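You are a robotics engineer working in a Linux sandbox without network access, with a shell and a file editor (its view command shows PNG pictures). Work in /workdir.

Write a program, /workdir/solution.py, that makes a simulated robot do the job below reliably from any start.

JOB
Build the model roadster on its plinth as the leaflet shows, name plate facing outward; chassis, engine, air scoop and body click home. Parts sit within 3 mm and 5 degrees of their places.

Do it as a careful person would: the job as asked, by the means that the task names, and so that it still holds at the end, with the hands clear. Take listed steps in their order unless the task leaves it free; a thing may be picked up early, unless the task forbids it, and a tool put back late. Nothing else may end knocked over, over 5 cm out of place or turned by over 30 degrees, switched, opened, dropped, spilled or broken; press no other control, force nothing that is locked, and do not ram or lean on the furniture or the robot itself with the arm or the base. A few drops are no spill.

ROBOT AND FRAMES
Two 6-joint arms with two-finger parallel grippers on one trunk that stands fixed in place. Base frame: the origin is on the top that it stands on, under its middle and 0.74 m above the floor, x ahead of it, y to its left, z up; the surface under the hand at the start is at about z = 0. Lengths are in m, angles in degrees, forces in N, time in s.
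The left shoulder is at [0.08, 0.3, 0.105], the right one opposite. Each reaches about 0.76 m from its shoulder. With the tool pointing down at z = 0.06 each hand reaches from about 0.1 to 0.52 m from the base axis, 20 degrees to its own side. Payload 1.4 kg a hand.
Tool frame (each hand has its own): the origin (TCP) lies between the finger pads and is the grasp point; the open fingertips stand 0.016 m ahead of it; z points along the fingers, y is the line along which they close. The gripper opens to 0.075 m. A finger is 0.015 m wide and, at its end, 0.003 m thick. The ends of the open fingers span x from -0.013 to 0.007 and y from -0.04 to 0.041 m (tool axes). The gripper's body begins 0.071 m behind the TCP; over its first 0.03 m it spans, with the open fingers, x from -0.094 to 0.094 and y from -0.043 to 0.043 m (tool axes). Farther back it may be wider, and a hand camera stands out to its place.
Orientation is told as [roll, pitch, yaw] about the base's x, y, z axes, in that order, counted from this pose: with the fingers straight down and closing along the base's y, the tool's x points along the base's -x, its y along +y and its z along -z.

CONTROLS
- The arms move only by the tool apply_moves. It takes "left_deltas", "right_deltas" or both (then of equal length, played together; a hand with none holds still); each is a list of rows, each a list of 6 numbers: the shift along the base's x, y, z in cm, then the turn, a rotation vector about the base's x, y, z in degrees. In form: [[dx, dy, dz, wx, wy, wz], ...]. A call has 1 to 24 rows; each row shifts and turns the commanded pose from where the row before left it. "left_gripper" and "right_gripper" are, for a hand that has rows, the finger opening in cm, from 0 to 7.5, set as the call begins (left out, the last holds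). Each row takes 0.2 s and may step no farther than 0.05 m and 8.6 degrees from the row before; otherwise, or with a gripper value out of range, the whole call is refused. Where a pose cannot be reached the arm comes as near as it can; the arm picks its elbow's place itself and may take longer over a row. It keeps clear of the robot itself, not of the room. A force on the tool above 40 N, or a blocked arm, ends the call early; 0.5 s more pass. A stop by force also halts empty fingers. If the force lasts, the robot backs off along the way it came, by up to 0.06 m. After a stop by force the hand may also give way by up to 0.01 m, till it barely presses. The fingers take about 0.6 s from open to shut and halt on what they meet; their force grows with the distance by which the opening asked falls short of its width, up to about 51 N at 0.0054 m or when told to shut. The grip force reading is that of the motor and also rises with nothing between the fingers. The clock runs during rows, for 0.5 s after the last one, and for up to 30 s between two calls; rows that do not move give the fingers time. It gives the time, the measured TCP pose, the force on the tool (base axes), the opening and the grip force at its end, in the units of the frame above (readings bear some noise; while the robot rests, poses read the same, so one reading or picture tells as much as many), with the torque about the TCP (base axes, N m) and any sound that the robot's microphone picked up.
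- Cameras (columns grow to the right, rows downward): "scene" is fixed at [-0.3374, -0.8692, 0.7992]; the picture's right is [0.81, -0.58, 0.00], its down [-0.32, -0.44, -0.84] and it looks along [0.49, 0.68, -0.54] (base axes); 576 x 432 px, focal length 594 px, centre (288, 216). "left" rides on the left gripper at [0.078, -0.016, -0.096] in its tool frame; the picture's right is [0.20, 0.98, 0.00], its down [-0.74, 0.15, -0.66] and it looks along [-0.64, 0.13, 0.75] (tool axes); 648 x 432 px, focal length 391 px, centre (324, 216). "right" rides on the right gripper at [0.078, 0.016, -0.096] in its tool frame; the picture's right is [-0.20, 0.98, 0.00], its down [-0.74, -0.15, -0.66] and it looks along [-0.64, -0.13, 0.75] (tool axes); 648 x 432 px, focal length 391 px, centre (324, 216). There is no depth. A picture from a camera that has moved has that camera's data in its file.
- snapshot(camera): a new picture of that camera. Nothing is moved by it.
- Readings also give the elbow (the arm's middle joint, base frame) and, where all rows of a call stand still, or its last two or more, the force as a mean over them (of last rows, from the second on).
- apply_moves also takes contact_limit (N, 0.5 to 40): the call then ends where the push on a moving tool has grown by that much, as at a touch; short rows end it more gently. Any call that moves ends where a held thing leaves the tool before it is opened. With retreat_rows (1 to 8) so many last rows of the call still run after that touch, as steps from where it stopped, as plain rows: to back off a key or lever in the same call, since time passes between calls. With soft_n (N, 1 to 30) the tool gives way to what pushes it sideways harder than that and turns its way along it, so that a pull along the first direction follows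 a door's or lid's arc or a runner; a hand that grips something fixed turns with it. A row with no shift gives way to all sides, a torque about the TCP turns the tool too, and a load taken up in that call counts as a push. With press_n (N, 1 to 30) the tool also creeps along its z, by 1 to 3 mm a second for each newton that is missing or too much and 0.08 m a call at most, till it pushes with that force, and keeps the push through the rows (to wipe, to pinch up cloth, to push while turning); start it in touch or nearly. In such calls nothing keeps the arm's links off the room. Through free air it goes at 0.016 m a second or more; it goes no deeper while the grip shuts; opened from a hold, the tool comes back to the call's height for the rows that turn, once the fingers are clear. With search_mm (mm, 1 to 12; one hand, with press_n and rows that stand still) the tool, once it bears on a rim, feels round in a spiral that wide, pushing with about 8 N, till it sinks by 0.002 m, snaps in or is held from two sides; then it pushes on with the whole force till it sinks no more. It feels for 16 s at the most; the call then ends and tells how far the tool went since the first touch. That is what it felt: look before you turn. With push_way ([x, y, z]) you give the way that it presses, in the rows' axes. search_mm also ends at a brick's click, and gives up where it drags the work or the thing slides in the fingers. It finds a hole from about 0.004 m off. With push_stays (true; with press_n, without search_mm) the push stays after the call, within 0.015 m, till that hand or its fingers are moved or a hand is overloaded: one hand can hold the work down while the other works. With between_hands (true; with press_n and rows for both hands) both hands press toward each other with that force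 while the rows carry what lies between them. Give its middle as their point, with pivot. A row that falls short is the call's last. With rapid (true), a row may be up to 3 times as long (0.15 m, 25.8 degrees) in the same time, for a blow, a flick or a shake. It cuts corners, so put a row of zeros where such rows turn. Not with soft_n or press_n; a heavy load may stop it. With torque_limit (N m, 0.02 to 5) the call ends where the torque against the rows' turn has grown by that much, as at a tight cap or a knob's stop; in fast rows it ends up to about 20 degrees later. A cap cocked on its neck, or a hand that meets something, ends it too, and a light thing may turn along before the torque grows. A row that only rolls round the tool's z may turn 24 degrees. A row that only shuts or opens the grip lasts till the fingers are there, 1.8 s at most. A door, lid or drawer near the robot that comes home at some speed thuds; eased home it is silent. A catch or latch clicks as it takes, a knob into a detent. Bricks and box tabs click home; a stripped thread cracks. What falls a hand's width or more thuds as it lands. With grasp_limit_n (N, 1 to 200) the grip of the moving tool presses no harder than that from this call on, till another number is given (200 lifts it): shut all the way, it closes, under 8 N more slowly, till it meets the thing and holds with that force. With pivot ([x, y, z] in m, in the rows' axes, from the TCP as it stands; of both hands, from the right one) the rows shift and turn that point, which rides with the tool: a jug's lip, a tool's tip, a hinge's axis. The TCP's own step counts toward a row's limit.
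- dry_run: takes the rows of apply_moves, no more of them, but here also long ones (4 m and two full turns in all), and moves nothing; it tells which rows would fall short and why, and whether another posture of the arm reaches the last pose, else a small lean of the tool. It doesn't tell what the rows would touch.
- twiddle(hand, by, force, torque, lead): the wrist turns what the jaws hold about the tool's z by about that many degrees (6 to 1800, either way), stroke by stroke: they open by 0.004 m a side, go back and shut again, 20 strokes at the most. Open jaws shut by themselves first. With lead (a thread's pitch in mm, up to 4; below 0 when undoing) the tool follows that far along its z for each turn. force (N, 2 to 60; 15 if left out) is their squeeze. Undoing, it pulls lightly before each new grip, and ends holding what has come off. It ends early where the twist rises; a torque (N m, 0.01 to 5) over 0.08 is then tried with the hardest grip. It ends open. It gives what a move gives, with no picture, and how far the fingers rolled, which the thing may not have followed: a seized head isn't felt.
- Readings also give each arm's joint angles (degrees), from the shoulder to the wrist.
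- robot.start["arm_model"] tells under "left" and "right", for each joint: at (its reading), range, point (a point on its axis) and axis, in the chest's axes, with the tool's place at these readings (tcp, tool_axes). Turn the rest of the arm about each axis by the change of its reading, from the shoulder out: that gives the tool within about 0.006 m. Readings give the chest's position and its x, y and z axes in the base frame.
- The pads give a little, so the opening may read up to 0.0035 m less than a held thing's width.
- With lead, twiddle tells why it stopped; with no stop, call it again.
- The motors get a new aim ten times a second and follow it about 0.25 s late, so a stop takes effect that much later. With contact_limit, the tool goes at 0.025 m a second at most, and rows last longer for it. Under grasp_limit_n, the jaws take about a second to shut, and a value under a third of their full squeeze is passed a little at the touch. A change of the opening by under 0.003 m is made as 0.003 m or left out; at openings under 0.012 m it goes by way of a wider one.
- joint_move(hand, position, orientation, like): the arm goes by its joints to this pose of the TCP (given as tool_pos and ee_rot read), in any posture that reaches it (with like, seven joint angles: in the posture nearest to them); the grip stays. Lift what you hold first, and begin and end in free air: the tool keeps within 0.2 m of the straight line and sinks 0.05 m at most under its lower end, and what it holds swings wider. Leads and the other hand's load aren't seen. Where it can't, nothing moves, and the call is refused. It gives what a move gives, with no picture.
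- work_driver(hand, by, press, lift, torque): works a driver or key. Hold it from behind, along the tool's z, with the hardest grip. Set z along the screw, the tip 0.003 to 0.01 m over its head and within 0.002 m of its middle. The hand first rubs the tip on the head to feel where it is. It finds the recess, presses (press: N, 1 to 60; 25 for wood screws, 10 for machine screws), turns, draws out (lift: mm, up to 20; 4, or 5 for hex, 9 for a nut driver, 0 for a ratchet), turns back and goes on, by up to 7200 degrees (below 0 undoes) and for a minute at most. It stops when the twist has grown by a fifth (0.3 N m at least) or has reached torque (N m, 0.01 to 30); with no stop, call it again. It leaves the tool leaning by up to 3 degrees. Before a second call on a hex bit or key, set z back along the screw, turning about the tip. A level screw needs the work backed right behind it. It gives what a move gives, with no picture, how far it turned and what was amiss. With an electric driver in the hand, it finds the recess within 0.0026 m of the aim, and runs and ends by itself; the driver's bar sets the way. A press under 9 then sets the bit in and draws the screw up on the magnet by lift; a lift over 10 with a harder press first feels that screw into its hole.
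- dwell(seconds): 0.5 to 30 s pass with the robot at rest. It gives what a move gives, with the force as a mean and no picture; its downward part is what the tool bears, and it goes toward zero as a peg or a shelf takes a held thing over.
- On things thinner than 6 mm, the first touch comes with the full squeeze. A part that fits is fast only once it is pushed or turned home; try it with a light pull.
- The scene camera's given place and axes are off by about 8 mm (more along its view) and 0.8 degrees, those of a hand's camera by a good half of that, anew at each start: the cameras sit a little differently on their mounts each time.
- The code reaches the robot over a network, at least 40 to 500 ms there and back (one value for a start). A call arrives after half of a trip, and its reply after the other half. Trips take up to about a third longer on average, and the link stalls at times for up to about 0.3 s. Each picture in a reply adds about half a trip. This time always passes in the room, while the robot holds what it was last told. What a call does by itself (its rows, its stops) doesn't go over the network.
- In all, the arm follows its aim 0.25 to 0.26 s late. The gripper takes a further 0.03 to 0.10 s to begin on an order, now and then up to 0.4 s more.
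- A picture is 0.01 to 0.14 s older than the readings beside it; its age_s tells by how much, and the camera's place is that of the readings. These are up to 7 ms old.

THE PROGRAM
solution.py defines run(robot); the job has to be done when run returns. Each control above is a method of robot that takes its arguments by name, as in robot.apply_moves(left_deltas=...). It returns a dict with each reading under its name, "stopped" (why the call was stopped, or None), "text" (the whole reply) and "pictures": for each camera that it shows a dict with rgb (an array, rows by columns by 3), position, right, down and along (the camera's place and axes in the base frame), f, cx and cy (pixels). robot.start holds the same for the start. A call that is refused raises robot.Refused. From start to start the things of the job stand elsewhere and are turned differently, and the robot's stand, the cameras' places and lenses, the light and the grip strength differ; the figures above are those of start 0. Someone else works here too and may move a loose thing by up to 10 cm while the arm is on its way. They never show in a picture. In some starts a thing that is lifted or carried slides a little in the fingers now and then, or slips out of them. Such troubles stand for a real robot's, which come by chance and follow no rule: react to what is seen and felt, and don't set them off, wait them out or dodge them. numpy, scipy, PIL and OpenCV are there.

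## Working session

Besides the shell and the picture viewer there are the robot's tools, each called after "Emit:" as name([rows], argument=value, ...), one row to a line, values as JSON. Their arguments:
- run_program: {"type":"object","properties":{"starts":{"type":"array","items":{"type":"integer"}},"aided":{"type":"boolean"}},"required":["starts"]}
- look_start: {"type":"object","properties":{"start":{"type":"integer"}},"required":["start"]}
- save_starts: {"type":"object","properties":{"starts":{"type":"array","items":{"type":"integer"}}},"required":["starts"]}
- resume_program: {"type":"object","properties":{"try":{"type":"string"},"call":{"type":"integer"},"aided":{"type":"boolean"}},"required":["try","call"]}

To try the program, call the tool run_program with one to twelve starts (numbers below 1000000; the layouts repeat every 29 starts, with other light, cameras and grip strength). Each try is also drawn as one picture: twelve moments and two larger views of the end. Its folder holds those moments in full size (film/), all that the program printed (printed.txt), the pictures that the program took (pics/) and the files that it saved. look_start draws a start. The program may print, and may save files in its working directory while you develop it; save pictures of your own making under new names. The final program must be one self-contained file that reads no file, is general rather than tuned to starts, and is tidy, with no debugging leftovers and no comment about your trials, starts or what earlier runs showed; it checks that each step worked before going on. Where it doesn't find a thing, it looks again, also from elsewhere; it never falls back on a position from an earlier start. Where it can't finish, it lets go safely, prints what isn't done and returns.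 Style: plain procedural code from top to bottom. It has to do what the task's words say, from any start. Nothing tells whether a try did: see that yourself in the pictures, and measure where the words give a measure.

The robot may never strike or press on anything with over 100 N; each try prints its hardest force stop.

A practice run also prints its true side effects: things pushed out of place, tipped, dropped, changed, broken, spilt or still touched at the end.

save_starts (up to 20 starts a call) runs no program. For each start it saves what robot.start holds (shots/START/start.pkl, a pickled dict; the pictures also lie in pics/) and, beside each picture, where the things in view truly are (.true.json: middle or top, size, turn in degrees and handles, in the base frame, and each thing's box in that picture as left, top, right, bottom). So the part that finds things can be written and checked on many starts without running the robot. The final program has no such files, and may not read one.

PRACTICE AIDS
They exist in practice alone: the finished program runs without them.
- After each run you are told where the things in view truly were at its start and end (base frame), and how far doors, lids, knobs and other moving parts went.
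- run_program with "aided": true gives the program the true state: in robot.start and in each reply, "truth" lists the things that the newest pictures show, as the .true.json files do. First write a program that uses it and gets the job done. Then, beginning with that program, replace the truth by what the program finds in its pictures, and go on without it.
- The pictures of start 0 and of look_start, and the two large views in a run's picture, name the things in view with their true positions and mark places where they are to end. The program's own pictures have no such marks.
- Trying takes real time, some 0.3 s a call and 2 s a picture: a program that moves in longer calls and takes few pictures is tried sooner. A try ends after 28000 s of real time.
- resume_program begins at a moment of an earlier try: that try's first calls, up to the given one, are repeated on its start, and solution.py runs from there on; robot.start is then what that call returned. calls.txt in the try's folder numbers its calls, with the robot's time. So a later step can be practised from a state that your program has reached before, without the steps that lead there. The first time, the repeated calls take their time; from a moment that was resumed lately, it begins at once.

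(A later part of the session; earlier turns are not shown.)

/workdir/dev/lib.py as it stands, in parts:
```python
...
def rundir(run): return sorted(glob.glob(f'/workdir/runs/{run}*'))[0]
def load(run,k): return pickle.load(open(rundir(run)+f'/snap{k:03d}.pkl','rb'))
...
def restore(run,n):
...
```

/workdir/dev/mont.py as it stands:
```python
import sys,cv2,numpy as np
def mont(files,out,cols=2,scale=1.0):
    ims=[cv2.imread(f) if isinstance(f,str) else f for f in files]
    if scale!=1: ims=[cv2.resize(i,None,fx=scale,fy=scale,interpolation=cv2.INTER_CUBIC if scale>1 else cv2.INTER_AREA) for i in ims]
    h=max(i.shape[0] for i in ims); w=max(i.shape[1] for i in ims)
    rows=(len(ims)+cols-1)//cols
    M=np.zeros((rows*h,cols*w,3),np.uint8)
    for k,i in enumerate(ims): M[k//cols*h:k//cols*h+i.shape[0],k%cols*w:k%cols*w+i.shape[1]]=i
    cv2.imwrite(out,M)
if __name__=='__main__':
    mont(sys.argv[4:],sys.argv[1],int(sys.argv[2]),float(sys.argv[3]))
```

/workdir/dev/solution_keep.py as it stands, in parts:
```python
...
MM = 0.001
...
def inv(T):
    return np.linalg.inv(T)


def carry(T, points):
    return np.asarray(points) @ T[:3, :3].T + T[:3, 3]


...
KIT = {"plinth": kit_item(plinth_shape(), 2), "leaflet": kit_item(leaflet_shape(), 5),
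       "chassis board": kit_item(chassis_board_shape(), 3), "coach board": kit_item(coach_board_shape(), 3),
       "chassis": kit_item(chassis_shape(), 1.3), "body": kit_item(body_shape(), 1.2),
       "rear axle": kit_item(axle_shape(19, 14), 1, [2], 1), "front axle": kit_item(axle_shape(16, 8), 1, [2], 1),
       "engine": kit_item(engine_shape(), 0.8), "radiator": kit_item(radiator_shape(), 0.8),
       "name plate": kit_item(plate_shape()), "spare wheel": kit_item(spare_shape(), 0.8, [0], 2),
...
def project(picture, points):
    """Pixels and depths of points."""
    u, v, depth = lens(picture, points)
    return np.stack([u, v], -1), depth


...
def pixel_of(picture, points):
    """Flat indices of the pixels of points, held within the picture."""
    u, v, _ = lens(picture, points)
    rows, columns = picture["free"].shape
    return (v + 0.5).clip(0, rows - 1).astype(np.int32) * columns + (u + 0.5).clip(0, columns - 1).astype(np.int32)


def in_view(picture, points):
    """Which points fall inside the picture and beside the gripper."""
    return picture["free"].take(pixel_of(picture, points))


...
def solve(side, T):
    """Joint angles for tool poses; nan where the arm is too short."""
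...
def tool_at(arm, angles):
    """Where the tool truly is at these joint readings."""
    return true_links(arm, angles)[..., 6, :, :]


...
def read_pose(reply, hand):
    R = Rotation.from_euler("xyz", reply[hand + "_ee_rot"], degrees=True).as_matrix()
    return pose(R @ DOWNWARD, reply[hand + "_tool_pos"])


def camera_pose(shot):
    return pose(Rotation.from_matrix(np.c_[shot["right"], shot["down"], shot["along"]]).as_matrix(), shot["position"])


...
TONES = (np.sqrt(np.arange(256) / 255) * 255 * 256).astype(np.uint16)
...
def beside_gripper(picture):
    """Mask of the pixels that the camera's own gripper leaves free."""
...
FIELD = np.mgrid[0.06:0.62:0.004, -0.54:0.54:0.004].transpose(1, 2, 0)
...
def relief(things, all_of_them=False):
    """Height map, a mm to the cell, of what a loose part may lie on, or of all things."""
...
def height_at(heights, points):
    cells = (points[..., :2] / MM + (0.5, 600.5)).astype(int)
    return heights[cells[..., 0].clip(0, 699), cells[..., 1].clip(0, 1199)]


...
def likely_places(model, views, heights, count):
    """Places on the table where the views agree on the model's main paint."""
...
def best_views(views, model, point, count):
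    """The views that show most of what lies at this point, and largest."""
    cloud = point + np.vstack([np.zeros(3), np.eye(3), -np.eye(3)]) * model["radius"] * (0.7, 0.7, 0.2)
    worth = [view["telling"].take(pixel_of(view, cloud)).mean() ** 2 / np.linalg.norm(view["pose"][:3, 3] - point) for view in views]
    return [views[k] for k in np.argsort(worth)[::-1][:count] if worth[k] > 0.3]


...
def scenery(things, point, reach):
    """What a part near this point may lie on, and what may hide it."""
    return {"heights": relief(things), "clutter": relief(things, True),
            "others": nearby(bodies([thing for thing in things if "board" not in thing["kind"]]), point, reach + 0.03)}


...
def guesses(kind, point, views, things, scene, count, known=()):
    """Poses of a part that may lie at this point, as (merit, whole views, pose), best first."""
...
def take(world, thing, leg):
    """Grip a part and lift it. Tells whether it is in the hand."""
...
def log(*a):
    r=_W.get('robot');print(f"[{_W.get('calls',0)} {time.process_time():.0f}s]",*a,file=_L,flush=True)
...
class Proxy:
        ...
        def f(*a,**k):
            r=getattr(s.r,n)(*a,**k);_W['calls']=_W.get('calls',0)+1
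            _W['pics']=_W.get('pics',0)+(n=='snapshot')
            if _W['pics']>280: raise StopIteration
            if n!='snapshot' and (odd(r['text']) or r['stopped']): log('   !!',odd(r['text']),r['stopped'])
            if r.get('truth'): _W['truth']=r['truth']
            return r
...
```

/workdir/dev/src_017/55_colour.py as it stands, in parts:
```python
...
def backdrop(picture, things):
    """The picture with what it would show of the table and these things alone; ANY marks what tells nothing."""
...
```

```bash
cd /workdir && cat src/55_colour.py src/30_fit.py; ./lg.sh 022_start17 "survey" 400 | head -1; ls runs/022_start17 runs/022_start17/pics | head -30; cat dev/s3.py; sed -n 30,70p dev/lib.py
```

```text
# ---------------------------------------------------------------- colours

HUES = (np.arange(-1.6, 1.3, 0.0125), np.arange(-0.35, 1.6, 0.0125), np.arange(-2.8, 1, 0.15))
LOGS = np.log(np.arange(256) + 6.0).astype(np.float32)
ANY, CHROME = map(list(PAINTS).index, ("any", "chrome"))


def paint_tables():
    """For each paint the log likelihood of each colour, in twentieths."""
    a, b, light = np.meshgrid(*[h.astype(np.float32) for h in HUES], indexing="ij", sparse=True)
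    tables = []
    for run, spread, (low, high) in PAINTS.values():
        run = np.array(run, np.float32)
        line = np.vstack([run] + [np.linspace(p, q, 30) for p, q in zip(run, run[1:])])
        off = ((a - line[:, 0]) ** 2 + (b - line[:, 1]) ** 2).min(2, keepdims=True)
        variance = spread ** 2 + (0.008 * np.exp(-light)) ** 2
        area = 2 * np.pi * variance + np.linalg.norm(np.diff(run, axis=0), axis=1).sum() * np.sqrt(2 * np.pi * variance)
        shade = np.exp(-0.5 * ((light - light.clip(low, high)) / 0.2) ** 2) / (high - low + 0.5)
        tables.append((20 * np.log((1 + off / variance / 8) ** -5 / area * shade + 0.05)).clip(-127, 127).astype(np.int8).ravel())
    return np.array(tables)


LIKELY = paint_tables()


def hues(rgb):
    logs = LOGS[rgb]
    return np.stack([logs[..., 0] - logs[..., 1], logs[..., 1] - logs[..., 2], logs[..., 1]], -1)


def find_grey(arm, pictures):
    """Find how this camera shows the table: the commonest colour on it."""
    points = np.mgrid[0.08:0.6:0.008, -0.55:0.55:0.008, :1].reshape(3, -1).T
    seen = np.vstack([hues(cv2.blur(p["rgb"], (5, 5)).reshape(-1, 3)[pixel_of(p, points[in_view(p, points)])]) for p in pictures])
    counts, a, b = np.histogram2d(seen[:, 0], seen[:, 1], 80, [(-0.2, 0.2)] * 2)
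    i, j = np.unravel_index(cv2.GaussianBlur(counts, (0, 0), 2).argmax(), counts.shape)
    arm["grey"] = np.median(seen[np.hypot(seen[:, 0] - a[i], seen[:, 1] - b[j]) < 0.03], 0)


def colour_codes(picture):
    """For each pixel its place in the paint tables."""
    if "codes" not in picture:
        relative = hues(cv2.GaussianBlur(picture["rgb"], (0, 0), 0.9)) - picture["arm"]["grey"]
        index = [np.rint((relative[..., k] - h[0]) / (h[1] - h[0])).astype(np.int32) for k, h in enumerate(HUES)]
        picture["codes"] = np.ravel_multi_index(index, [len(h) for h in HUES], mode="clip").astype(np.int32)
    return picture["codes"]


def fill(image, picture, corners, value):
    """Paint the outline of a convex shape."""
    pixels, depth = project(picture, corners)
    if depth.min() <= 0.02:
        ends = corners[depth > 0.02, None], corners[None, depth <= 0.02]
        far, near = (carry(inv(picture["pose"]), end)[..., 2:] for end in ends)
        cuts = ends[0] + (ends[1] - ends[0]) * (far - 0.02) / (far - near)
        pixels = project(picture, np.vstack([ends[0][:, 0], cuts.reshape(-1, 3)]))[0]
    if len(pixels):
        cv2.fillConvexPoly(image, cv2.convexHull(np.rint(pixels).astype(np.int32)), value)


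def backdrop(picture, things):
    """The picture with what it would show of the table and these things alone; ANY marks what tells nothing."""
    labels = np.full(picture["free"].shape, ANY, np.uint8)
    fill(labels, picture, block((20, 680), both(600), (0, 0)) * MM, 0)
    floors = [thing for thing in things if thing["kind"] in FLOORS]
    for thing in floors:
        for corners in thing["model"]["solids"]:
            fill(labels, picture, carry(thing["pose"], corners), int(thing["model"]["paints"][0]))
    rims = cv2.morphologyEx(labels, cv2.MORPH_GRADIENT, np.ones((5, 5), np.uint8)) > 0
    covered = np.zeros_like(labels)
    for thing in things:
        for corners in thing["model"]["solids"] * (thing["kind"] not in FLOORS):
            fill(covered, picture, carry(thing["pose"], corners), 1)
    telling = picture["free"] & (labels != ANY) & (cv2.dilate(covered, np.ones((5, 5), np.uint8)) == 0)
    codes = colour_codes(picture)
    usual = LIKELY.take(codes + labels * np.int32(LIKELY.shape[1]))
    usual[rims] = LIKELY[:3, codes[rims]].max(0)
    return dict(picture, usual=usual, telling=telling)


def evidence(view, points, paints):
    """From -1 to 1, how much better the paints explain the colours at these points than the backdrop does."""
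    at = pixel_of(view, points)
    gain = LIKELY.take(view["codes"].take(at) + np.int32(paints * LIKELY.shape[1])).astype(np.int16) - view["usual"].take(at)
    telling = view["telling"].take(at)
    return gain.clip(-50, 50) / np.float32(50) * (telling & (paints != ANY)), telling


def paints_facing(paints, normals):
    """Chrome shows its own colour only where it faces up; elsewhere it mirrors what is round it."""
    return np.where((paints == CHROME) & (normals[..., 2] < 0.7), ANY, paints)


def colour_scores(model, poses, views, count=120):
    """For many poses the evidence of the model's paints, and how many whole views of it that rests on."""
    index = np.flatnonzero(model["paint"] != ANY)[:count]
    R, p = poses[:, :3, :3].astype(np.float32), poses[:, None, :3, 3].astype(np.float32)
    points = model["spot"][index].astype(np.float32) @ R.transpose(0, 2, 1) + p
    normals = model["normal"][index].astype(np.float32) @ R.transpose(0, 2, 1)
    total, shown, paints = np.zeros(len(poses)), np.zeros(len(poses)), paints_facing(model["paint"][index], normals)
    for view in views:
        to_eye = unit(view["pose"][:3, 3] - carry_each(poses, model["middle"])).astype(np.float32)
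        facing = np.maximum(normals @ to_eye[:, :, None], 0)[..., 0] * (4 / len(index))
        gain, telling = evidence(view, points, paints)
        total += (gain * facing).sum(1)
        shown += (telling * facing).sum(1)
    return total, shown


# ---------------------------------------------------------------- fitting shapes to pictures

def lens(picture, points):
    """Columns, rows and depths of points."""
    points = np.asarray(points)
    R, eye = picture["pose"][:3, :3], picture["pose"][:3, 3]
    x, y, z = R.T.astype(points.dtype) @ points.reshape(-1, 3).T - (eye @ R).astype(points.dtype)[:, None]
    scale = float(picture["f"]) / np.maximum(z, 0.001)
    u, v = x * scale + float(picture["centre"][0]), y * scale + float(picture["centre"][1])
    return [a.reshape(points.shape[:-1]) for a in (u, v, z)]


def project(picture, points):
    """Pixels and depths of points."""
    u, v, depth = lens(picture, points)
    return np.stack([u, v], -1), depth


def sight(picture, pixels):
    """Directions of the rays through pixels."""
    flat = (np.asarray(pixels, float) - picture["centre"]) / picture["f"]
    return unit(np.concatenate([flat, np.ones_like(flat[..., :1])], -1) @ picture["pose"][:3, :3].T)


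def pixel_of(picture, points):
    """Flat indices of the pixels of points, held within the picture."""
    u, v, _ = lens(picture, points)
    rows, columns = picture["free"].shape
    return (v + 0.5).clip(0, rows - 1).astype(np.int32) * columns + (u + 0.5).clip(0, columns - 1).astype(np.int32)


def in_view(picture, points):
    """Which points fall inside the picture and beside the gripper."""
    return picture["free"].take(pixel_of(picture, points))


def unhidden(picture, points, things):
    seen = in_view(picture, points)
    for model, T in things:
        index = np.flatnonzero(seen)
        seen[index] = ~hidden_by(model, T, points[index], picture["pose"][:3, 3])
    return seen


def outline(picture, model, T, things, most=900):
    """Indices of the model's edge points that show in the picture."""
    to_eye = unit(carry(inv(T), picture["pose"][:3, 3]) - model["edge"])
    left, right = (to_eye * model["left"]).sum(1), (to_eye * model["right"]).sum(1)
    hollow = model["hole"][model["piece"]]
    shows = (left * right < 0) | model["crease"] & (hollow | (np.minimum(left, right) > 0.05))
    index = np.flatnonzero(shows & (np.abs((to_eye * model["way"]).sum(1)) < 0.97))
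    index = index[in_view(picture, carry(T, model["edge"][index]))]
    index = index[np.linspace(0, len(index) - 1, min(most, len(index))).astype(int)]
    return index[unhidden(picture, carry(T, model["edge"][index]), things)]


def edge_profile(picture, points, ways, reach):
    """Edge strength across each edge point, with the offsets in pixels and the directions across."""
    pixels, _ = project(picture, points)
    along = unit(project(picture, points + ways * MM)[0] - pixels)
    across = np.c_[-along[:, 1], along[:, 0]]
    offsets = np.arange(-reach - 1, reach + 1.1, 0.5, dtype=np.float32)
    grid = [np.float32(pixels[:, [k]]) + offsets * np.float32(across[:, [k]]) for k in (0, 1)]
    tone = sum(cv2.remap(picture["tone"], grid[0] + np.float32(s * along[:, [0]]), grid[1] + np.float32(s * along[:, [1]]),
                         cv2.INTER_LINEAR, borderMode=cv2.BORDER_REPLICATE).astype(np.float32) for s in (-0.8, 0.8))
    change = (tone[:, 2:] - tone[:, :-2]) / 512
    return np.sqrt(np.square(change) @ np.ones(3, np.float32)), offsets[1:-1], across, pixels


def match_edges(picture, points, ways, spread):
    """For each edge point the offset to the picture's edge nearby, and the weight of that match."""
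    strength, offsets, across, pixels = edge_profile(picture, points, ways, int(2.5 * spread + 2))
    before, middle, after = strength[:, :-2], strength[:, 1:-1], strength[:, 2:]
    peak = (middle >= before) & (middle > after)
    place = offsets[1:-1] + 0.25 * (before - after) / np.minimum(before + after - 2 * middle, -1e-6)
    clear = np.maximum(middle - 1, 0)
    likely = peak * clear / (clear + 4) * np.exp(-0.5 * (np.where(peak, place, 0) / spread) ** 2)
    likely = likely ** 2
    total = likely.sum(1)
    offset = (likely * np.where(peak, place, 0)).sum(1) / np.maximum(total, 1e-9)
    return offset, np.sqrt(likely.max(1)), across, pixels


def pixel_gain(picture, points, across):
    """Pixels moved across an edge for each metre that its point moves."""
    R = picture["pose"][:3, :3]
    local = (points - picture["pose"][:3, 3]) @ R
    gain = np.c_[across, -(across * local[:, :2]).sum(1) / local[:, 2]] * picture["f"] / local[:, [2]]
    return gain @ R.T


def belief(shift, angle):
    """Weights that hold a pose to within so many mm and degrees along and about the axes."""
    return np.diag(1 / np.r_[np.broadcast_to(shift, 3) * MM, np.broadcast_to(angle, 3) * DEG] ** 2)


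def fit(group, T, pictures, others=(), weights=belief(20, 20), expected=None, spreads=(6, 3, 1.5, 1), most=900):
    """Lay a rigid group of (model, pose within the group) on the edges in the pictures.

    Returns the pose, the share of its edges that were found, and how firmly they hold it.
    """
    expected = T if expected is None else expected
    found, firmness = 0.0, np.zeros((6, 6))
    for spread in spreads:
        things = [(model, T @ L) for model, L in group] + list(others)
        views = []
        for picture in pictures:
            picked = [(model, L, outline(picture, model, T @ L, things, most)) for model, L in group]
            points = np.vstack([carry(L, model["edge"][i]) for model, L, i in picked])
            ways = np.vstack([model["way"][i] @ L[:3, :3].T for model, L, i in picked])
            if len(points) > 5:
                views.append((picture, points, ways))
        if not views:
            return T, 0.0, firmness
        for _ in range(4):
            firmness, pull, matched = np.zeros((6, 6)), np.zeros(6), []
            for picture, local, ways in views:
                points = carry(T, local)
                offset, weight, across, _ = match_edges(picture, points, ways @ T[:3, :3].T, spread)
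                gain = pixel_gain(picture, points, across)
                J = np.c_[gain, np.cross(points - T[:3, 3], gain)]
                matched.append(weight)
                weight = weight / (4 + spread ** 2)
                firmness += J.T @ (J * weight[:, None])
                pull += J.T @ (weight * offset)
            step = np.linalg.solve(firmness + weights, 1.3 * pull + weights @ between(T, expected))
            T = nudged(T, step)
            found = np.concatenate(matched).mean()
            if np.abs(step[:3]).max() < 0.02 * MM * spread and np.abs(step[3:]).max() < 0.05 * DEG * spread:
                break
    return T, found, firmness
[36] survey [('chass', 286, 344), ('coach', 286, -190), ('plint', 228, 102), ('leafl', 524, 61), ('chass', 215, 340), ('body', 174, -81), ('rear ', 290, 284), ('front', 302, 418), ('engin', 380, 360), ('radia', 359, 231), ('name ', 364, -242), ('spare', 290, -256), ('seat', 337, -51), ('seat', 150, -264), ('winds', 366, -137), ('air s', 386, 355)]
runs/022_start17:
calls.txt
end.jpg
film
film.png
log.txt
o
pics
printed.txt
solution.py

runs/022_start17/pics:
000_left.json
000_left.png
000_right.json
000_right.png
000_scene.json
000_scene.png
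005_left.json
005_left.png
008_left.json
008_left.png
010_left.json
010_left.png
012_left.json
012_left.png
015_left.json
015_left.png
017_left.json
017_left.png
from lib import *
r,n=sys.argv[1],int(sys.argv[2])
d,w,pics=restore(r,n);m=KIT[d['kind']]
ims=[overlay(p,[(m,d['T'])],300,pad=10) for p in pics]
def bare(p):
    A=project(p,carry(d['T'],m['corners']))[0];x0,y0=np.maximum(A.min(0)-10,0).astype(int);x1,y1=(A.max(0)+10).astype(int)
    im=(255*(p['rgb'][y0:y1,x0:x1,::-1]/255.)**.7).astype(np.uint8);s=300/max(im.shape[:2]);return cv2.rotate(cv2.resize(im,None,fx=s,fy=s,interpolation=cv2.INTER_CUBIC),cv2.ROTATE_180)
mont([bare(p) for p in pics]+ims,'/tmp/m.png',len(pics))
        x0,y0=np.maximum(A.min(0)-pad,0).astype(int);x1,y1=(A.max(0)+pad).astype(int);im=im[y0:y1,x0:x1]
    if scale>20: scale=scale/max(im.shape[:2])
    im=cv2.resize(im,None,fx=scale,fy=scale,interpolation=cv2.INTER_CUBIC)
    cols=[(0,255,0),(255,0,255),(0,255,255),(255,255,0),(0,0,255),(255,128,0)]
    for k,p in enumerate(P):
        for u,v in ((p-[x0,y0]+.5)*scale-.5): cv2.circle(im,(int(round(u*16)),int(round(v*16))),10 if scale>2.5 else 4,cols[k%6],-1,cv2.LINE_8 if scale<=2.5 else cv2.LINE_AA,4)
    if rot and pic['cam']!='scene': im=cv2.rotate(im,cv2.ROTATE_180)
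    if text is not None: cv2.putText(im,str(text),(3,15),0,.5,(0,0,0),3);cv2.putText(im,str(text),(3,15),0,.5,(0,255,255))
    return im
def rectify(pic,T,xr,yr,res=6,grid=10):
    # plane z=0 of T, ranges in mm
    xs=np.arange(xr[0],xr[1],1/res);ys=np.arange(yr[1],yr[0],-1/res)
    X,Y=np.meshgrid(xs,ys);P=carry(T,np.stack([X,Y,0*X],-1)*MM)
    im=sample(np.ascontiguousarray(pic['rgb'][:,:,::-1]),project(pic,P)[0]);im=(255*(im/255.)**.7).astype(np.uint8)
    for x in range(int(np.ceil(xr[0]/grid))*grid,int(xr[1]),grid):
        u=int((x-xr[0])*res);im[::4,u]=(0,255,255);cv2.putText(im,str(x),(u+1,10),0,.35,(0,255,0))
    for y in range(int(np.ceil(yr[0]/grid))*grid+grid*(yr[0]%grid==0),int(yr[1]),grid):
        v=int((yr[1]-y)*res);im[v,::4]=(0,255,255);cv2.putText(im,str(y),(1,v-1),0,.35,(0,255,0))
    return im

NAMES={'model plinth':'plinth','thin-tyred axle':'front axle','fat-tyred axle':'rear axle','model radiator':'radiator','bucket seat':'seat','spare wheel':'spare wheel','model windscreen':'windscreen','name plate':'name plate','model chassis':'chassis','model engine':'engine','air scoop':'air scoop','roadster body':'body','chassis parts board':'chassis board','coach parts board':'coach board','roadster leaflet':'leaflet'}
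def survey_data(d):
    D=pickle.load(open(d+'/data.pkl','rb'));tr={}
    for r in D:
        r['shot']['rgb']=cv2.imdecode(r['shot']['rgb'],1)
        for t in r['truth'] or []:
            if t['name'] in NAMES: tr[(t['name'],tuple(np.round(t['centre'],2)))]=dict(t,kind=NAMES[t['name']])
    arms={r['hand']:dict(hand=r['hand'],side=SIDES[r['hand']],errors=np.zeros(24),read_mount=r['read_mount'],mount=r['read_mount'],white=None) for r in D}
    return D,arms,list(tr.values())
def truth_pose(t,M):
    R=rz(t['yaw']*DEG);return pose(R,np.array(t['centre'])-R@M['middle'])
SC=np.r_[[MM]*3,[DEG]*3]
def calibrated(d):
    D,arms,tr=survey_data(d);cal,marks=pickle.load(open(d+'/truecal.pkl','rb'))
    for h,(e,m) in cal.items(): arms[h].update(errors=e,mount=m)
    pics=[dict(new_picture(arms[r['hand']],r['shot'],r['opening']),cam=r['hand'],r=r) for r in D]
    MID={'plinth':[0,-.0075,0],'chassis board':[0,0,0],'coach board':[0,0,0]};A=[];B=[]
    for t in tr:
        if t['kind'] in MID: A.append(t['centre'][:2]);B.append(carry(marks[t['kind']],MID[t['kind']])[:2])
    A=np.array(A);B=np.array(B);a=A-A.mean(0);b=B-B.mean(0);yaw=np.arctan2((a[:,0]*b[:,1]-a[:,1]*b[:,0]).sum(),(a*b).sum())
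    G=pose(rz(yaw));G[:2,3]=B.mean(0)-G[:2,:2]@A.mean(0)
```

View /workdir/runs/022_start17/end.jpg

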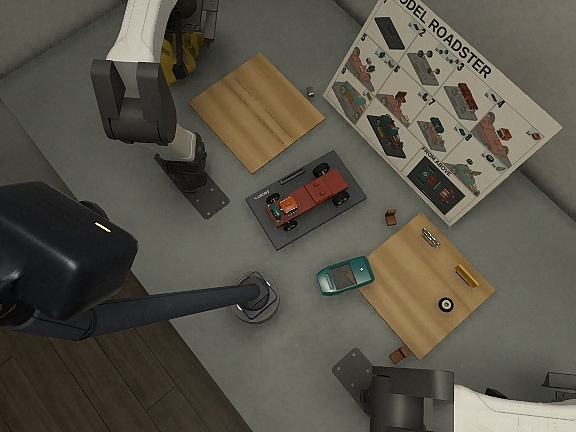

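```bash
cd /workdir && sed -n 70,120p dev/lib.py; ls runs/022_start17/pics | grep png | wc -l;  ls runs/022_start17/pics | grep png | tail -52 | tr '\n' ' '; cat runs/022_start17/pics/005_left.json; sed -n 1,95p src/50_see.py
```

```text
    G=pose(rz(yaw));G[:2,3]=B.mean(0)-G[:2,:2]@A.mean(0)
    return arms,tr,pics,marks,G
RUNS=sorted(glob.glob('/workdir/runs/009*')+glob.glob('/workdir/runs/010*'))
def leaflet_pose(t):
    R=rz((t['yaw']+90)*DEG);return pose(R,np.array([*t['centre'][:2],0])-R@[.0965,0,0])
def sample(image, pixels):
    """Image values at pixels given as rows by columns by 2."""
    pixels = np.asarray(pixels, np.float32)
    return cv2.remap(image, pixels[..., 0], pixels[..., 1], cv2.INTER_LINEAR, borderMode=cv2.BORDER_REPLICATE)


def note(*a): pass
def restore(run,n):
    d=pickle.load(open(rundir(run)+f'/o/{n:03d}.pkl','rb'));things=[dict(t,model=KIT[t['kind']]) for t in d['things']]
    arms={h:dict(hand=h,side=s,errors=USUAL_ERRORS,opening=.075,load=None,barred=[],bias=np.zeros(6)) for h,s in SIDES.items()}
    for h,e in d.get('errors',{}).items(): arms[h]['errors']=e
    for a in arms.values(): a['angles']=a['aim']=mirrored(a,PARK)
    pics=[]
    for p in d['pics']:
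        a=arms[p['hand']];a.update(grey=p['grey'],mount=p['mount']);rgb=cv2.imdecode(p['rgb'],1)
        q=dict(p,arm=a,rgb=rgb,grain=1.0,tone=cv2.GaussianBlur(TONES[rgb],(0,0),0.6),cam=p['hand']);q['free']=beside_gripper(q);pics.append(q)
    return d,dict(arms=list(arms.values()),things=things,plinth=things[2]),pics
107
254_left.png 266_left.png 268_left.png 270_left.png 273_left.png 276_left.png 278_left.png 280_left.png 282_left.png 284_left.png 286_left.png 289_left.png 291_left.png 294_right.png 296_right.png 298_right.png 300_right.png 302_right.png 304_right.png 307_right.png 309_right.png 312_left.png 314_left.png 317_left.png 319_left.png 321_left.png 324_left.png 326_left.png 329_right.png 331_right.png 334_right.png 336_right.png 338_right.png 340_right.png 342_right.png 344_right.png 348_left.png 350_left.png 352_left.png 354_left.png 356_left.png 358_left.png 360_left.png 363_right.png 366_right.png 368_right.png 370_right.png 372_right.png 374_right.png 376_right.png 378_right.png 380_scene.png {"position": [0.3892, 0.4052, 0.3132], "right": [-0.6173, -0.7576, 0.212], "down": [-0.7861, 0.6051, -0.1263], "along": [-0.0327, -0.2447, -0.9691], "f": 390.9, "cx": 324.0, "cy": 216.0, "age_s": 0.043}

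# ---------------------------------------------------------------- pictures and the arms' own errors

TONES = (np.sqrt(np.arange(256) / 255) * 255 * 256).astype(np.uint16)
EXPECTED_ERRORS = np.r_[[8 * MM] * 3, [0.7 * DEG] * 3, np.radians([1, 1, 1, 2.5, 2.5, 2.5]),
                        np.radians([0.01, 0.1, 0.1, 0.5, 0.5, 0.01]), [1.5 * MM] * 3, [0.4 * DEG] * 3]
WOBBLE = np.diag(np.repeat([0.5 * MM, 0.15 * DEG], 3) ** 2)


def snap(arm):
    shot = arm["robot"].snapshot(camera=arm["hand"])["pictures"][arm["hand"]]
    follow_motors(arm, camera_pose(shot) @ inv(arm["read_mount"]))
    picture = {"arm": arm, "angles": arm["angles"], "opening": arm["opening"], "rgb": shot["rgb"], "f": shot["f"],
               "centre": np.array([shot["cx"], shot["cy"]]) - 0.5, "pose": tool_now(arm) @ arm["mount"],
               "tone": cv2.GaussianBlur(TONES[shot["rgb"]], (0, 0), 0.6)}
    picture["free"] = beside_gripper(picture)
    return picture


def beside_gripper(picture):
    """Mask of the pixels that the camera's own gripper leaves free."""
    own = dict(picture, pose=picture["arm"]["mount"])
    mask = np.zeros(picture["rgb"].shape[:2], np.uint8)
    pieces = [corners * MM + (0, s * picture["opening"] / 2, 0) for s in (-1, 1) for corners, _, _ in finger_shape(s)]
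    for corners in pieces + [block((-93, 12), both(46), (-85, -69)) * MM]:
        cv2.fillConvexPoly(mask, cv2.convexHull(np.rint(project(own, corners)[0]).astype(np.int32)), 1)
    mask[[0, -1]] = mask[:, [0, -1]] = 1
    return cv2.dilate(mask, np.ones((7, 7), np.uint8)) == 0


def find_mount(arm, pictures):
    """Find how the camera sits on its gripper from the outline of the fingers."""
    free = np.zeros(pictures[0]["free"].shape, bool)
    free[3:300, 3:-3] = True
    tone = np.mean([picture["tone"] for picture in pictures], 0, dtype=np.float32)
    still = dict(pictures[0], pose=arm["read_mount"], free=free, tone=tone)
    fingers = [(build(finger_shape(s), 1.5), pose(p=(0, s * still["opening"] / 2, 0))) for s in (-1, 1)]
    begins = [pose(p=arm["read_mount"][:3, :3] @ (x, y, z) * MM) for x in (-5, 0, 5) for y in (-5, 0, 5) for z in (-9, 0, 9)]
    fits = [fit(fingers, T, [still], (), belief(12, 0.5), np.eye(4), (8, 4, 2), 120) for T in begins]
    T = fit(fingers, max(fits, key=lambda f: f[1])[0], [still], (), belief(12, 0.5), np.eye(4), (1.5, 1, 1))[0]
    arm["mount"] = inv(T) @ arm["read_mount"]
    for picture in pictures:
        picture["free"] = beside_gripper(picture)
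        picture["pose"] = tool_at(arm, picture["angles"]) @ arm["mount"]


def error_effects(arm, angles, point):
    """How each of the arm's errors moves and turns a thing at this point that the camera sees."""
    frames = true_links(arm, angles)

    def turning(axes, origins):
        return np.c_[np.cross(axes, point - origins), axes]

    def sliding(axes):
        return np.c_[axes, 0 * axes]

    joints, tool_axes = turning(joint_axes(frames), frames[:6, :3, 3]), frames[6, :3, :3].T
    sag = joints * gravity_torques(links(arm["side"], angles))[:, None]
    return np.vstack([sliding(np.eye(3)), turning(np.eye(3), shoulder(arm["side"])), joints, sag,
                      sliding(tool_axes), turning(tool_axes, frames[6, :3, 3])]).T


def sighting(picture, mark, T, firmness):
    """Record that a picture shows a landmark at pose T."""
    return {"arm": picture["arm"], "angles": picture["angles"], "mark": mark, "local": inv(picture["pose"]) @ T,
            "weights": firmness @ np.linalg.inv(np.eye(6) + WOBBLE @ firmness)}


def calibrate(arms, sightings, rounds=4):
    """Adjust the arms' errors and the poses of the landmarks, which lie flat on the table, until all sightings agree."""
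    marks = list({id(s["mark"]): s["mark"] for s in sightings}.values())
    first = {id(arm): 24 * k for k, arm in enumerate(arms)} | {id(mark): 48 + 6 * k for k, mark in enumerate(marks)}
    flat = belief((500, 500, 0.1), (0.03, 0.03, 90))
    for k in range(rounds):
        H = block_diag(*[np.diag(EXPECTED_ERRORS ** -2)] * 2, *[flat] * len(marks))
        pull = H @ np.concatenate([USUAL_ERRORS - arm["errors"] for arm in arms] + [between(m["pose"], levelled(m["pose"])) for m in marks])
        for s in sightings:
            arm, mark = s["arm"], s["mark"]
            miss = between(tool_at(arm, s["angles"]) @ arm["mount"] @ s["local"], mark["pose"])
            s["misfit"] = miss @ s["weights"] @ miss
            weights = s["weights"] / (1 + s["misfit"] / (15 * 8 ** max(rounds - 3 - k, 0)))
            J = np.c_[error_effects(arm, s["angles"], mark["pose"][:3, 3]), -np.eye(6)]
            index = np.r_[first[id(arm)] + np.arange(24), first[id(mark)] + np.arange(6)]
            H[np.ix_(index, index)] += J.T @ weights @ J
            pull[index] += J.T @ weights @ miss
        step = np.linalg.solve(H, pull)
        for arm in arms:
            arm["errors"] = arm["errors"] + step[first[id(arm)]:][:24]
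        for mark in marks:
            mark["pose"] = nudged(mark["pose"], step[first[id(mark)]:][:6])


def levelled(T, z=0.0):
    return pose(spin(2, heading(T)), (T[0, 3], T[1, 3], z))
```

```bash
cd /workdir && cat >> dev/lib.py <<'E'
import json
def run_pics(run,n):
    """all hand pictures of a run, with the calibration of dump n"""
    d,w,_=restore(run,n);rd=rundir(run);out=[]
    for k in sorted(glob.glob(rd+'/o/*.pkl')):
        e=pickle.load(open(k,'rb'))
        for p in e['pics']:
            a=w['arms'][p['hand']=='right'];a.update(grey=p['grey'],mount=p['mount'])
        if all('grey' in a for a in w['arms']): break
    for a in w['arms']:
        j=json.load(open(rd+f"/pics/000_{a['hand']}.json"));s=a['side']
        st=pickle.load(open(f"/workdir/shots/{rd.split('start')[-1]}/start.pkl",'rb'))
        a['read_mount']=inv(read_pose(st,a['hand']))@camera_pose(st['pictures'][a['hand']])
        a.setdefault('mount',a['read_mount']);a.setdefault('grey',w['arms'][0].get('grey'))
    def get(f):
        a=w['arms'][f.endswith('right.png')];j=json.load(open(f[:-3]+'json'));rgb=cv2.imread(f)[:,:,::-1].copy()
        ang=solve(a['side'],camera_pose(j)@inv(a['read_mount']))
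        p=dict(arm=a,angles=ang,opening=.075,rgb=rgb,f=j['f'],centre=np.array([j['cx'],j['cy']])-.5,pose=tool_at(a,ang)@a['mount'],tone=cv2.GaussianBlur(TONES[rgb],(0,0),.6),cam=a['hand']);p['free']=beside_gripper(p);return p
    return w,[f for f in sorted(glob.glob(rd+'/pics/*.png')) if 'scene' not in f][2:],get
E
ls shots | tr '\n' ' '; ls -d runs/009* runs/010* | wc -l; cat > dev/f1.py <<'E'
from lib import *
w,fs,get=run_pics('022_start17',42)
P=[get(f) for f in fs[-16:]]+[get(f) for f in fs[:8]]
p0=np.array([.408,.295,.007]);ims=[]
for p in P:
    if in_view(p,p0[None])[0]:
        u,v=project(p,p0)[0].astype(int);im=np.pad(p['rgb'],((60,60),(60,60),(0,0)))[v+20:v+100,u+20:u+100,::-1];ims.append(cv2.resize(im,None,fx=3,fy=3,interpolation=cv2.INTER_CUBIC))
mont(ims,'/tmp/m.png',5)
E
cd dev && python f1.py
```

```text
0 1 10 11 12 13 14 15 16 17 18 19 2 20 21 22 23 24 25 26 27 28 29 3 30 31 4 5 6 7 8 9 7
```

View /tmp/m.png

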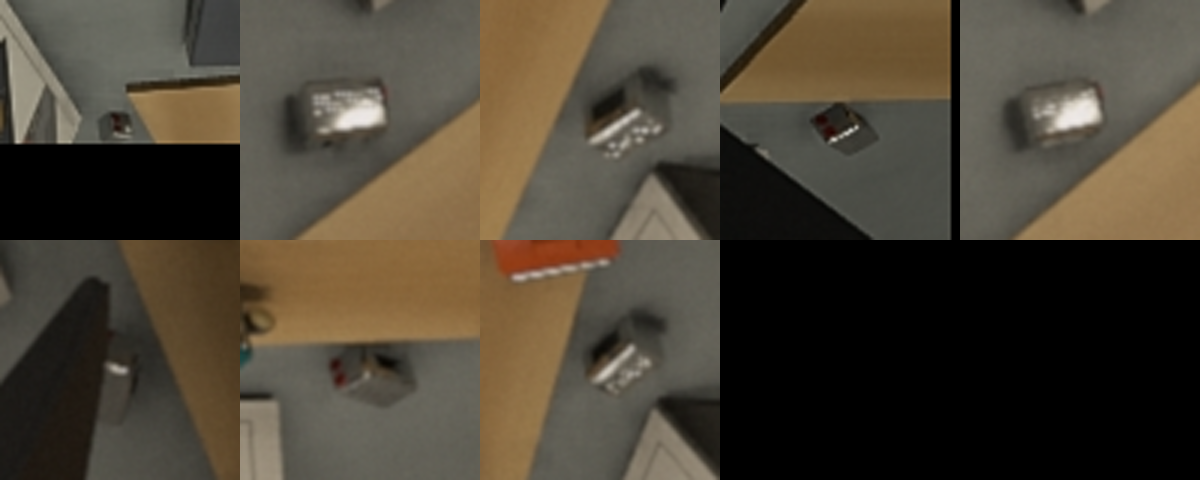

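```bash
cd /workdir/dev && cat > f2.py <<'E'
from lib import *
import time
w,fs,get=run_pics('022_start17',42)
def busy_places(views,heights,count,show=None):
    points=np.float32(np.dstack([FIELD,height_at(heights,FIELD)+.007]));tot=0;cnt=0
    for v in views:
        t=v['tone'][...,1].astype(np.float32)/256
        e=(np.hypot(cv2.Sobel(t,-1,1,0),cv2.Sobel(t,-1,0,1))/8-2).clip(0,3)/3*v['plain']
        e=cv2.GaussianBlur(e,(0,0),4);at=pixel_of(v,points);ok=v['telling'].take(at)
        tot=tot+np.log(e.take(at)/.05+.3)*ok;cnt=cnt+ok
    heat=(tot/(cnt+1)).clip(0).astype(np.float32)
    heat=cv2.GaussianBlur(heat,(0,0),1)-.7*cv2.GaussianBlur(heat,(0,0),5)
    if show is not None: show.append(cv2.resize((heat*200).clip(0,255).astype(np.uint8),None,fx=3,fy=3)[::-1,::-1,None].repeat(3,2))
    peaks=np.argwhere((heat==cv2.dilate(heat,np.ones((9,9))))&(heat>0.02))
    return [(points[i,j],heat[i,j]) for i,j in sorted(peaks,key=lambda at:-heat[at[0],at[1]])[:count]]
src=open('/workdir/src/55_colour.py').read();a=src.index('def backdrop');b=src.index('def evidence')
exec(src[a:b].replace('telling=telling)','telling=telling,plain=telling&~(cv2.dilate(rims.astype(np.uint8),np.ones((5,5)))>0))'))
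things=[t for t in w['things'] if t['kind']!='air scoop'];show=[]
for sel in (fs[-15:],fs[-30:-15],fs[-45:-30]):
    P=[get(f) for f in sel];views=[backdrop(p,things) for p in P];H=relief(things);m=KIT['air scoop']
    print('colour',[(p/MM).round() for p in likely_places(m,views,H,6)])
    print('busy',[((p/MM).round(),round(float(h),2)) for p,h in busy_places(views,H,6,show)])
    p0=np.array([.408,.295,.007]);ch=best_views(views,m,p0,4)
    for g in guesses('air scoop',p0,ch,things,scenery(things,p0,m['radius']),3): print(round(g[0],2),round(g[1],1),carry(g[2],m['middle'])/MM,g[2][2,:3])
mont(show,'/tmp/m.png',2)
E
python f2.py
```

```text
colour [array([404., 296.,   7.]), array([164., 172.,  22.]), array([396., 336.,   7.]), array([ 396., -256.,    7.]), array([400., -88.,   7.]), array([ 180., -180.,   14.])]
busy [(array([412., 296.,   7.], dtype=float32), 1.59), (array([160., 172.,  22.], dtype=float32), 1.24), (array([216., 124.,  22.], dtype=float32), 1.13), (array([188., 132.,  22.], dtype=float32), 1.02), (array([252.,  60.,  22.], dtype=float32), 0.98), (array([308., 136.,  22.], dtype=float32), 0.92)]
0.16 3.1 [404.982 299.968   7.242] [-0. -1. -0.]
0.1 3.0 [409.26  298.022   7.012] [ 0.007 -1.    -0.005]
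0.0 3.0 [409.124 299.513   7.371] [-0.027  1.    -0.003]
colour [array([404., 296.,   7.]), array([396., 236.,   7.]), array([396., -88.,  14.]), array([160., 168.,  22.]), array([ 176., -176.,    7.]), array([ 396., -292.,    7.])]
busy [(array([412., 292.,   7.], dtype=float32), 1.68), (array([144., 164.,  22.], dtype=float32), 1.1), (array([280., 440.,  13.], dtype=float32), 1.06), (array([252.,  60.,  22.], dtype=float32), 1.01), (array([196.,  68.,  22.], dtype=float32), 0.92), (array([308., 136.,  22.], dtype=float32), 0.91)]
0.04 3.9 [406.614 298.029   7.043] [0.05  0.998 0.022]
0.02 3.8 [410.321 298.726   7.676] [-0.042 -0.998  0.04 ]
-0.01 3.7 [406.768 301.53    7.274] [-0.002  1.     0.018]
colour [array([408., 296.,   7.]), array([400., -92.,   7.]), array([164., 168.,  22.]), array([396., 236.,   7.]), array([ 396., -248.,    7.]), array([ 396., -272.,    7.])]
busy [(array([412., 292.,   7.], dtype=float32), 1.57), (array([244., 524.,   7.], dtype=float32), 1.12), (array([244., 152.,  22.], dtype=float32), 1.06), (array([276., 240.,  13.], dtype=float32), 0.92), (array([100., 308.,   7.], dtype=float32), 0.88), (array([280., 400.,  13.], dtype=float32), 0.86)]
0.35 3.9 [407.754 297.357   8.529] [-0.023  0.995  0.098]
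0.16 4.1 [408.026 297.41    8.08 ] [-0.  1. -0.]
0.11 3.9 [406.259 296.088   8.476] [-0.  1.  0.]
```

View /tmp/m.png

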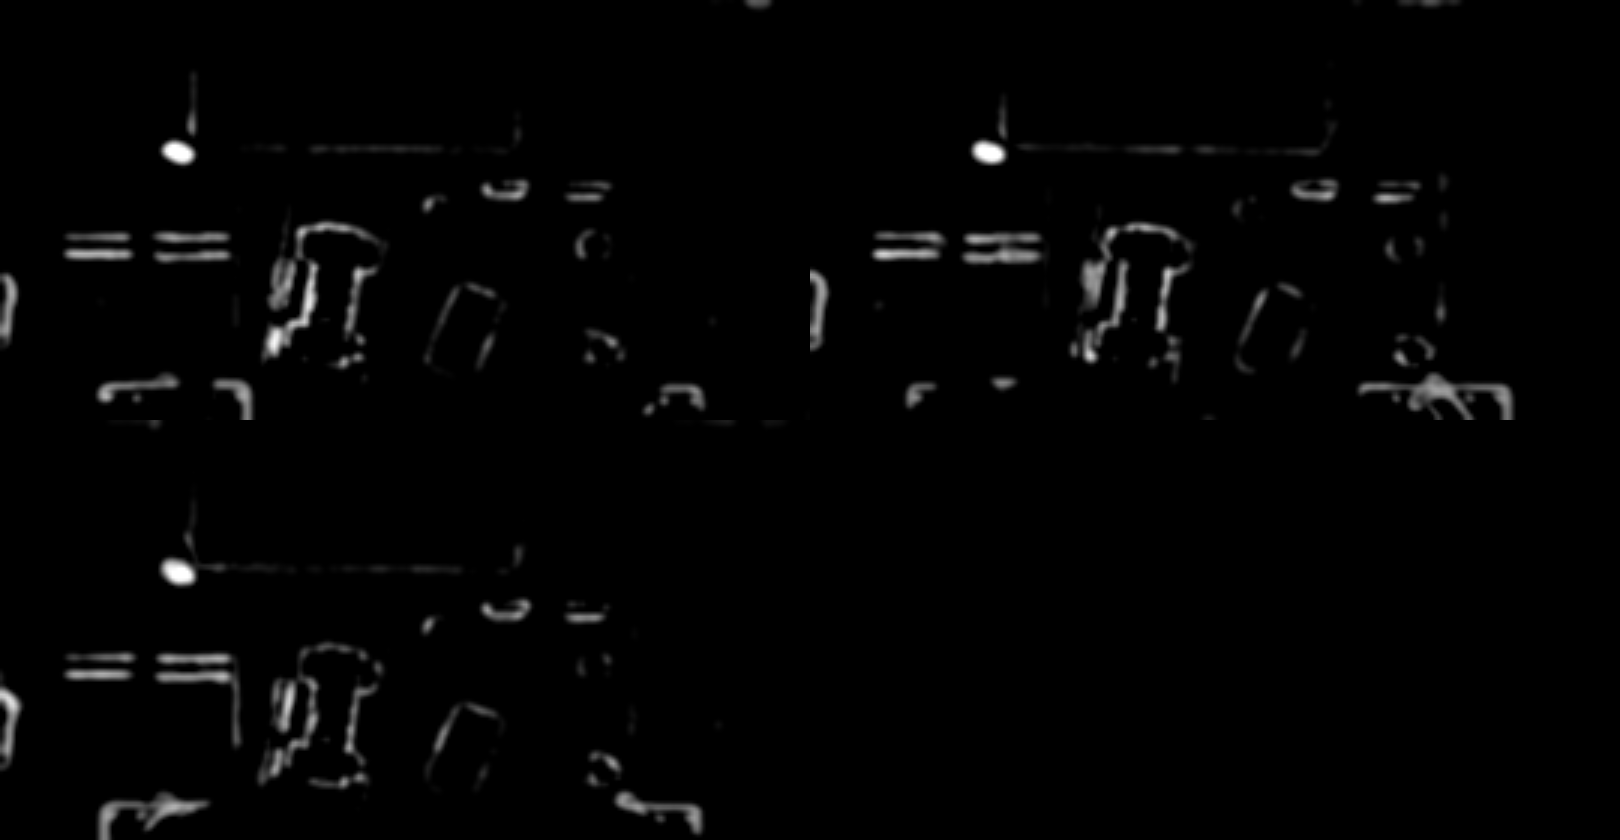

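```bash
cd /workdir && grep -H "inspect air" runs/01[5-9]*/log.txt runs/02*/log.txt | sed 's/runs.//;s/.log.txt:\[[0-9]* [0-9]*s\] inspect air scoop//;s/  */ /g' | cut -c1-170; cat dev/s2.py
```

```text
015_start0 #47 [395. 287. 13.] yaw -123 up [0.01, -0.0, 1.0] [(0.33, 0), (0.28, 178), (0.27, 174), (0.25, 176), (0.23, 179), (0.23, 90), (0.23, 174), (0.21, 88), (0.13, 1
015_start0 #48 [394. 287. 14.] yaw -132 up [-0.0, -0.04, 1.0] [(0.6, 0), (0.41, 87), (0.4, 179), (0.37, 179), (0.36, 92), (0.36, 179), (0.35, 178), (0.3, 171), (0.21, 28)
016_start0 #47 [393. 287. 14.] yaw 47 up [0.03, -0.01, 1.0] [(0.28, 0), (0.27, 160), (0.23, 179), (0.2, 177), (0.19, 90), (0.19, 179), (0.19, 88), (0.17, 178), (0.16, 19)
016_start0 #48 [394. 287. 14.] yaw -121 up [-0.03, -0.05, 1.0] [(0.4, 0), (0.39, 87), (0.39, 167), (0.34, 178), (0.34, 88), (0.32, 90), (0.31, 176), (0.3, 175), (0.29, 17
017_start0 #44 [393. 288. 14.] yaw -132 up [-0.0, 0.0, 1.0] [(1.02, 0), (0.84, 90), (0.81, 90), (0.75, 177)] 3.0
017_start11 #42 [376. 368. 15.] yaw 85 up [-0.0, 0.0, 1.0] [(1.39, 0), (1.06, 179), (1.04, 179), (1.03, 90)] 2.7
017_start3 #46 [277. 148. 15.] yaw 74 up [-0.01, 0.02, 1.0] [(1.08, 0), (0.92, 89), (0.89, 90), (0.85, 179)] 2.9
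017_start3 #50 [181. 123. 8.] yaw -16 up [0.0, -0.0, 1.0] [(1.08, 0), (0.82, 90), (0.82, 89), (0.82, 179)] 2.8
017_start5 #52 [411. 346. 14.] yaw -90 up [-0.0, -0.0, 1.0] [(1.06, 0), (0.88, 90), (0.85, 179), (0.83, 89)] 2.8
017_start6 #72 [483. 241. 14.] yaw 136 up [-0.01, 0.01, 1.0] [(0.99, 0), (0.79, 179), (0.79, 179), (0.71, 179)] 2.8
017_start9 #50 [295. 162. 13.] yaw 143 up [-0.0, -0.0, 1.0] [(0.92, 0), (0.82, 179), (0.81, 178), (0.8, 178)] 3.0
022_start1 #46 [337. 371. 14.] yaw 57 up [-0.02, 0.01, 1.0] [(1.12, 0), (1.06, 91), (1.05, 88), (0.96, 179)] 2.9
022_start1 #47 [337. 371. 14.] yaw 57 up [-0.01, 0.04, 1.0] [(1.18, 0), (0.99, 91), (0.99, 88), (0.94, 179)] 4.9
022_start12 #42 [466. 168. 7.] yaw -91 up [0.02, -1.0, -0.06] [(1.45, 0), (1.42, 179), (1.35, 179), (1.34, 179)] 0.1
022_start12 #43 [465. 157. 8.] yaw -91 up [0.04, -1.0, -0.08] [(1.89, 0), (1.85, 179), (1.81, 179), (1.71, 179)] 0.1
022_start12 #44 [453. 252. 8.] yaw 86 up [0.0, 1.0, -0.0] [(0.59, 0), (0.43, 90), (0.41, 89), (0.33, 179)] 3.0
022_start12 #48 [ 190. -129. 8.] yaw 74 up [-0.0, 1.0, -0.0] [(0.44, 0), (0.4, 90), (0.34, 89), (0.18, 179)] 3.0
022_start12 #49 [ 190. -129. 8.] yaw 74 up [-0.0, 1.0, -0.0] [(0.38, 0), (0.35, 90), (0.29, 89), (0.14, 179)] 5.1
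022_start17 #42 [397. 343. 19.] yaw 163 up [-0.77, -0.59, -0.24] [(-0.44, 0), (-0.46, 91), (-0.48, 179), (-0.49, 88)] 3.0
022_start2 #42 [385. 365. 15.] yaw 40 up [0.0, -0.0, 1.0] [(0.8, 0), (0.75, 90), (0.74, 89), (0.66, 179)] 3.0
022_start2 #43 [385. 364. 15.] yaw 42 up [0.0, 0.0, 1.0] [(0.74, 0), (0.72, 89), (0.7, 89), (0.63, 179)] 5.0
022_start2 #45 [385. 365. 13.] yaw 42 up [-0.0, -0.0, 1.0] [(1.0, 0), (0.85, 90), (0.82, 89), (0.72, 179)] 2.8
022_start2 #47 [385. 364. 14.] yaw 41 up [0.0, -0.0, 1.0] [(0.91, 0), (0.82, 89), (0.81, 90), (0.77, 179)] 2.8
022_start2 #49 [385. 364. 14.] yaw 41 up [0.0, -0.0, 1.0] [(0.91, 0), (0.83, 89), (0.83, 90), (0.78, 179)] 2.8
022_start2 #50 [385. 364. 14.] yaw 42 up [0.0, 1.0, 0.0] [(0.78, 0), (0.77, 179), (0.76, 89), (0.67, 90)] 5.1
022_start2 #54 [403. 308. 14.] yaw -1 up [-0.0, 1.0, 0.0] [(1.0, 0), (0.99, 179), (0.91, 179), (0.9, 179)] 3.1
022_start2 #55 [403. 308. 14.] yaw -1 up [0.0, 1.0, 0.0] [(0.95, 0), (0.93, 179), (0.9, 89), (0.81, 179)] 5.1
022_start2 #62 [324. 343. 13.] yaw -5 up [-0.0, 1.0, 0.0] [(0.86, 0), (0.73, 179), (0.71, 89), (0.68, 179)] 3.1
022_start4 #50 [464. 358. 14.] yaw 12 up [-0.0, 1.0, 0.0] [(1.01, 0), (0.97, 179), (0.96, 89), (0.89, 90)] 3.1
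022_start4 #51 [463. 359. 14.] yaw 13 up [0.0, -0.0, 1.0] [(0.99, 0), (0.98, 90), (0.94, 89), (0.91, 179)] 4.9
022_start9 #42 [293. 164. 14.] yaw 142 up [0.0, 0.0, 1.0] [(1.09, 0), (0.87, 89), (0.86, 179), (0.85, 89)] 3.0
from lib import *
import time,re
def redo(r,n,show=False):
    d,w,pics=restore(r,n);c=[t for t in w['things'] if t['kind']==d['kind'] and not t['built']];th=min(c,key=lambda t:apart(t['pose'],d['T0'])[0]);others=[t for t in w['things'] if t is not th];m=th['model']
    t=time.time();f=examine(th,pics,others);T=f[0][2]
    riv=[(round(float(a),2),int(gap_between(m,B,T)[1]/DEG)) for a,_,B in f if gap_between(m,B,T)[1]>30*DEG][:2]
    print(r,n,d['kind'][:9],len(pics),(carry(T,m['middle'])/MM).round(),round(heading(T)/DEG),T[2,:3].round(2),round(float(f[0][0]),2),riv,f'{time.time()-t:.1f}s')
    return [overlay(p,[(m,T)],230,pad=10) for p in pics] if show else []
if __name__=='__main__':
  for r in sys.argv[2:]:
    cnt=0
    for l in open(rundir(r)+'/log.txt'):
        mm=re.search(r'inspect ('+sys.argv[1]+r')[a-z ]* #(\d+)',l)
        if mm and (cnt:=cnt+1)<3: redo(r,int(mm[2]))
```

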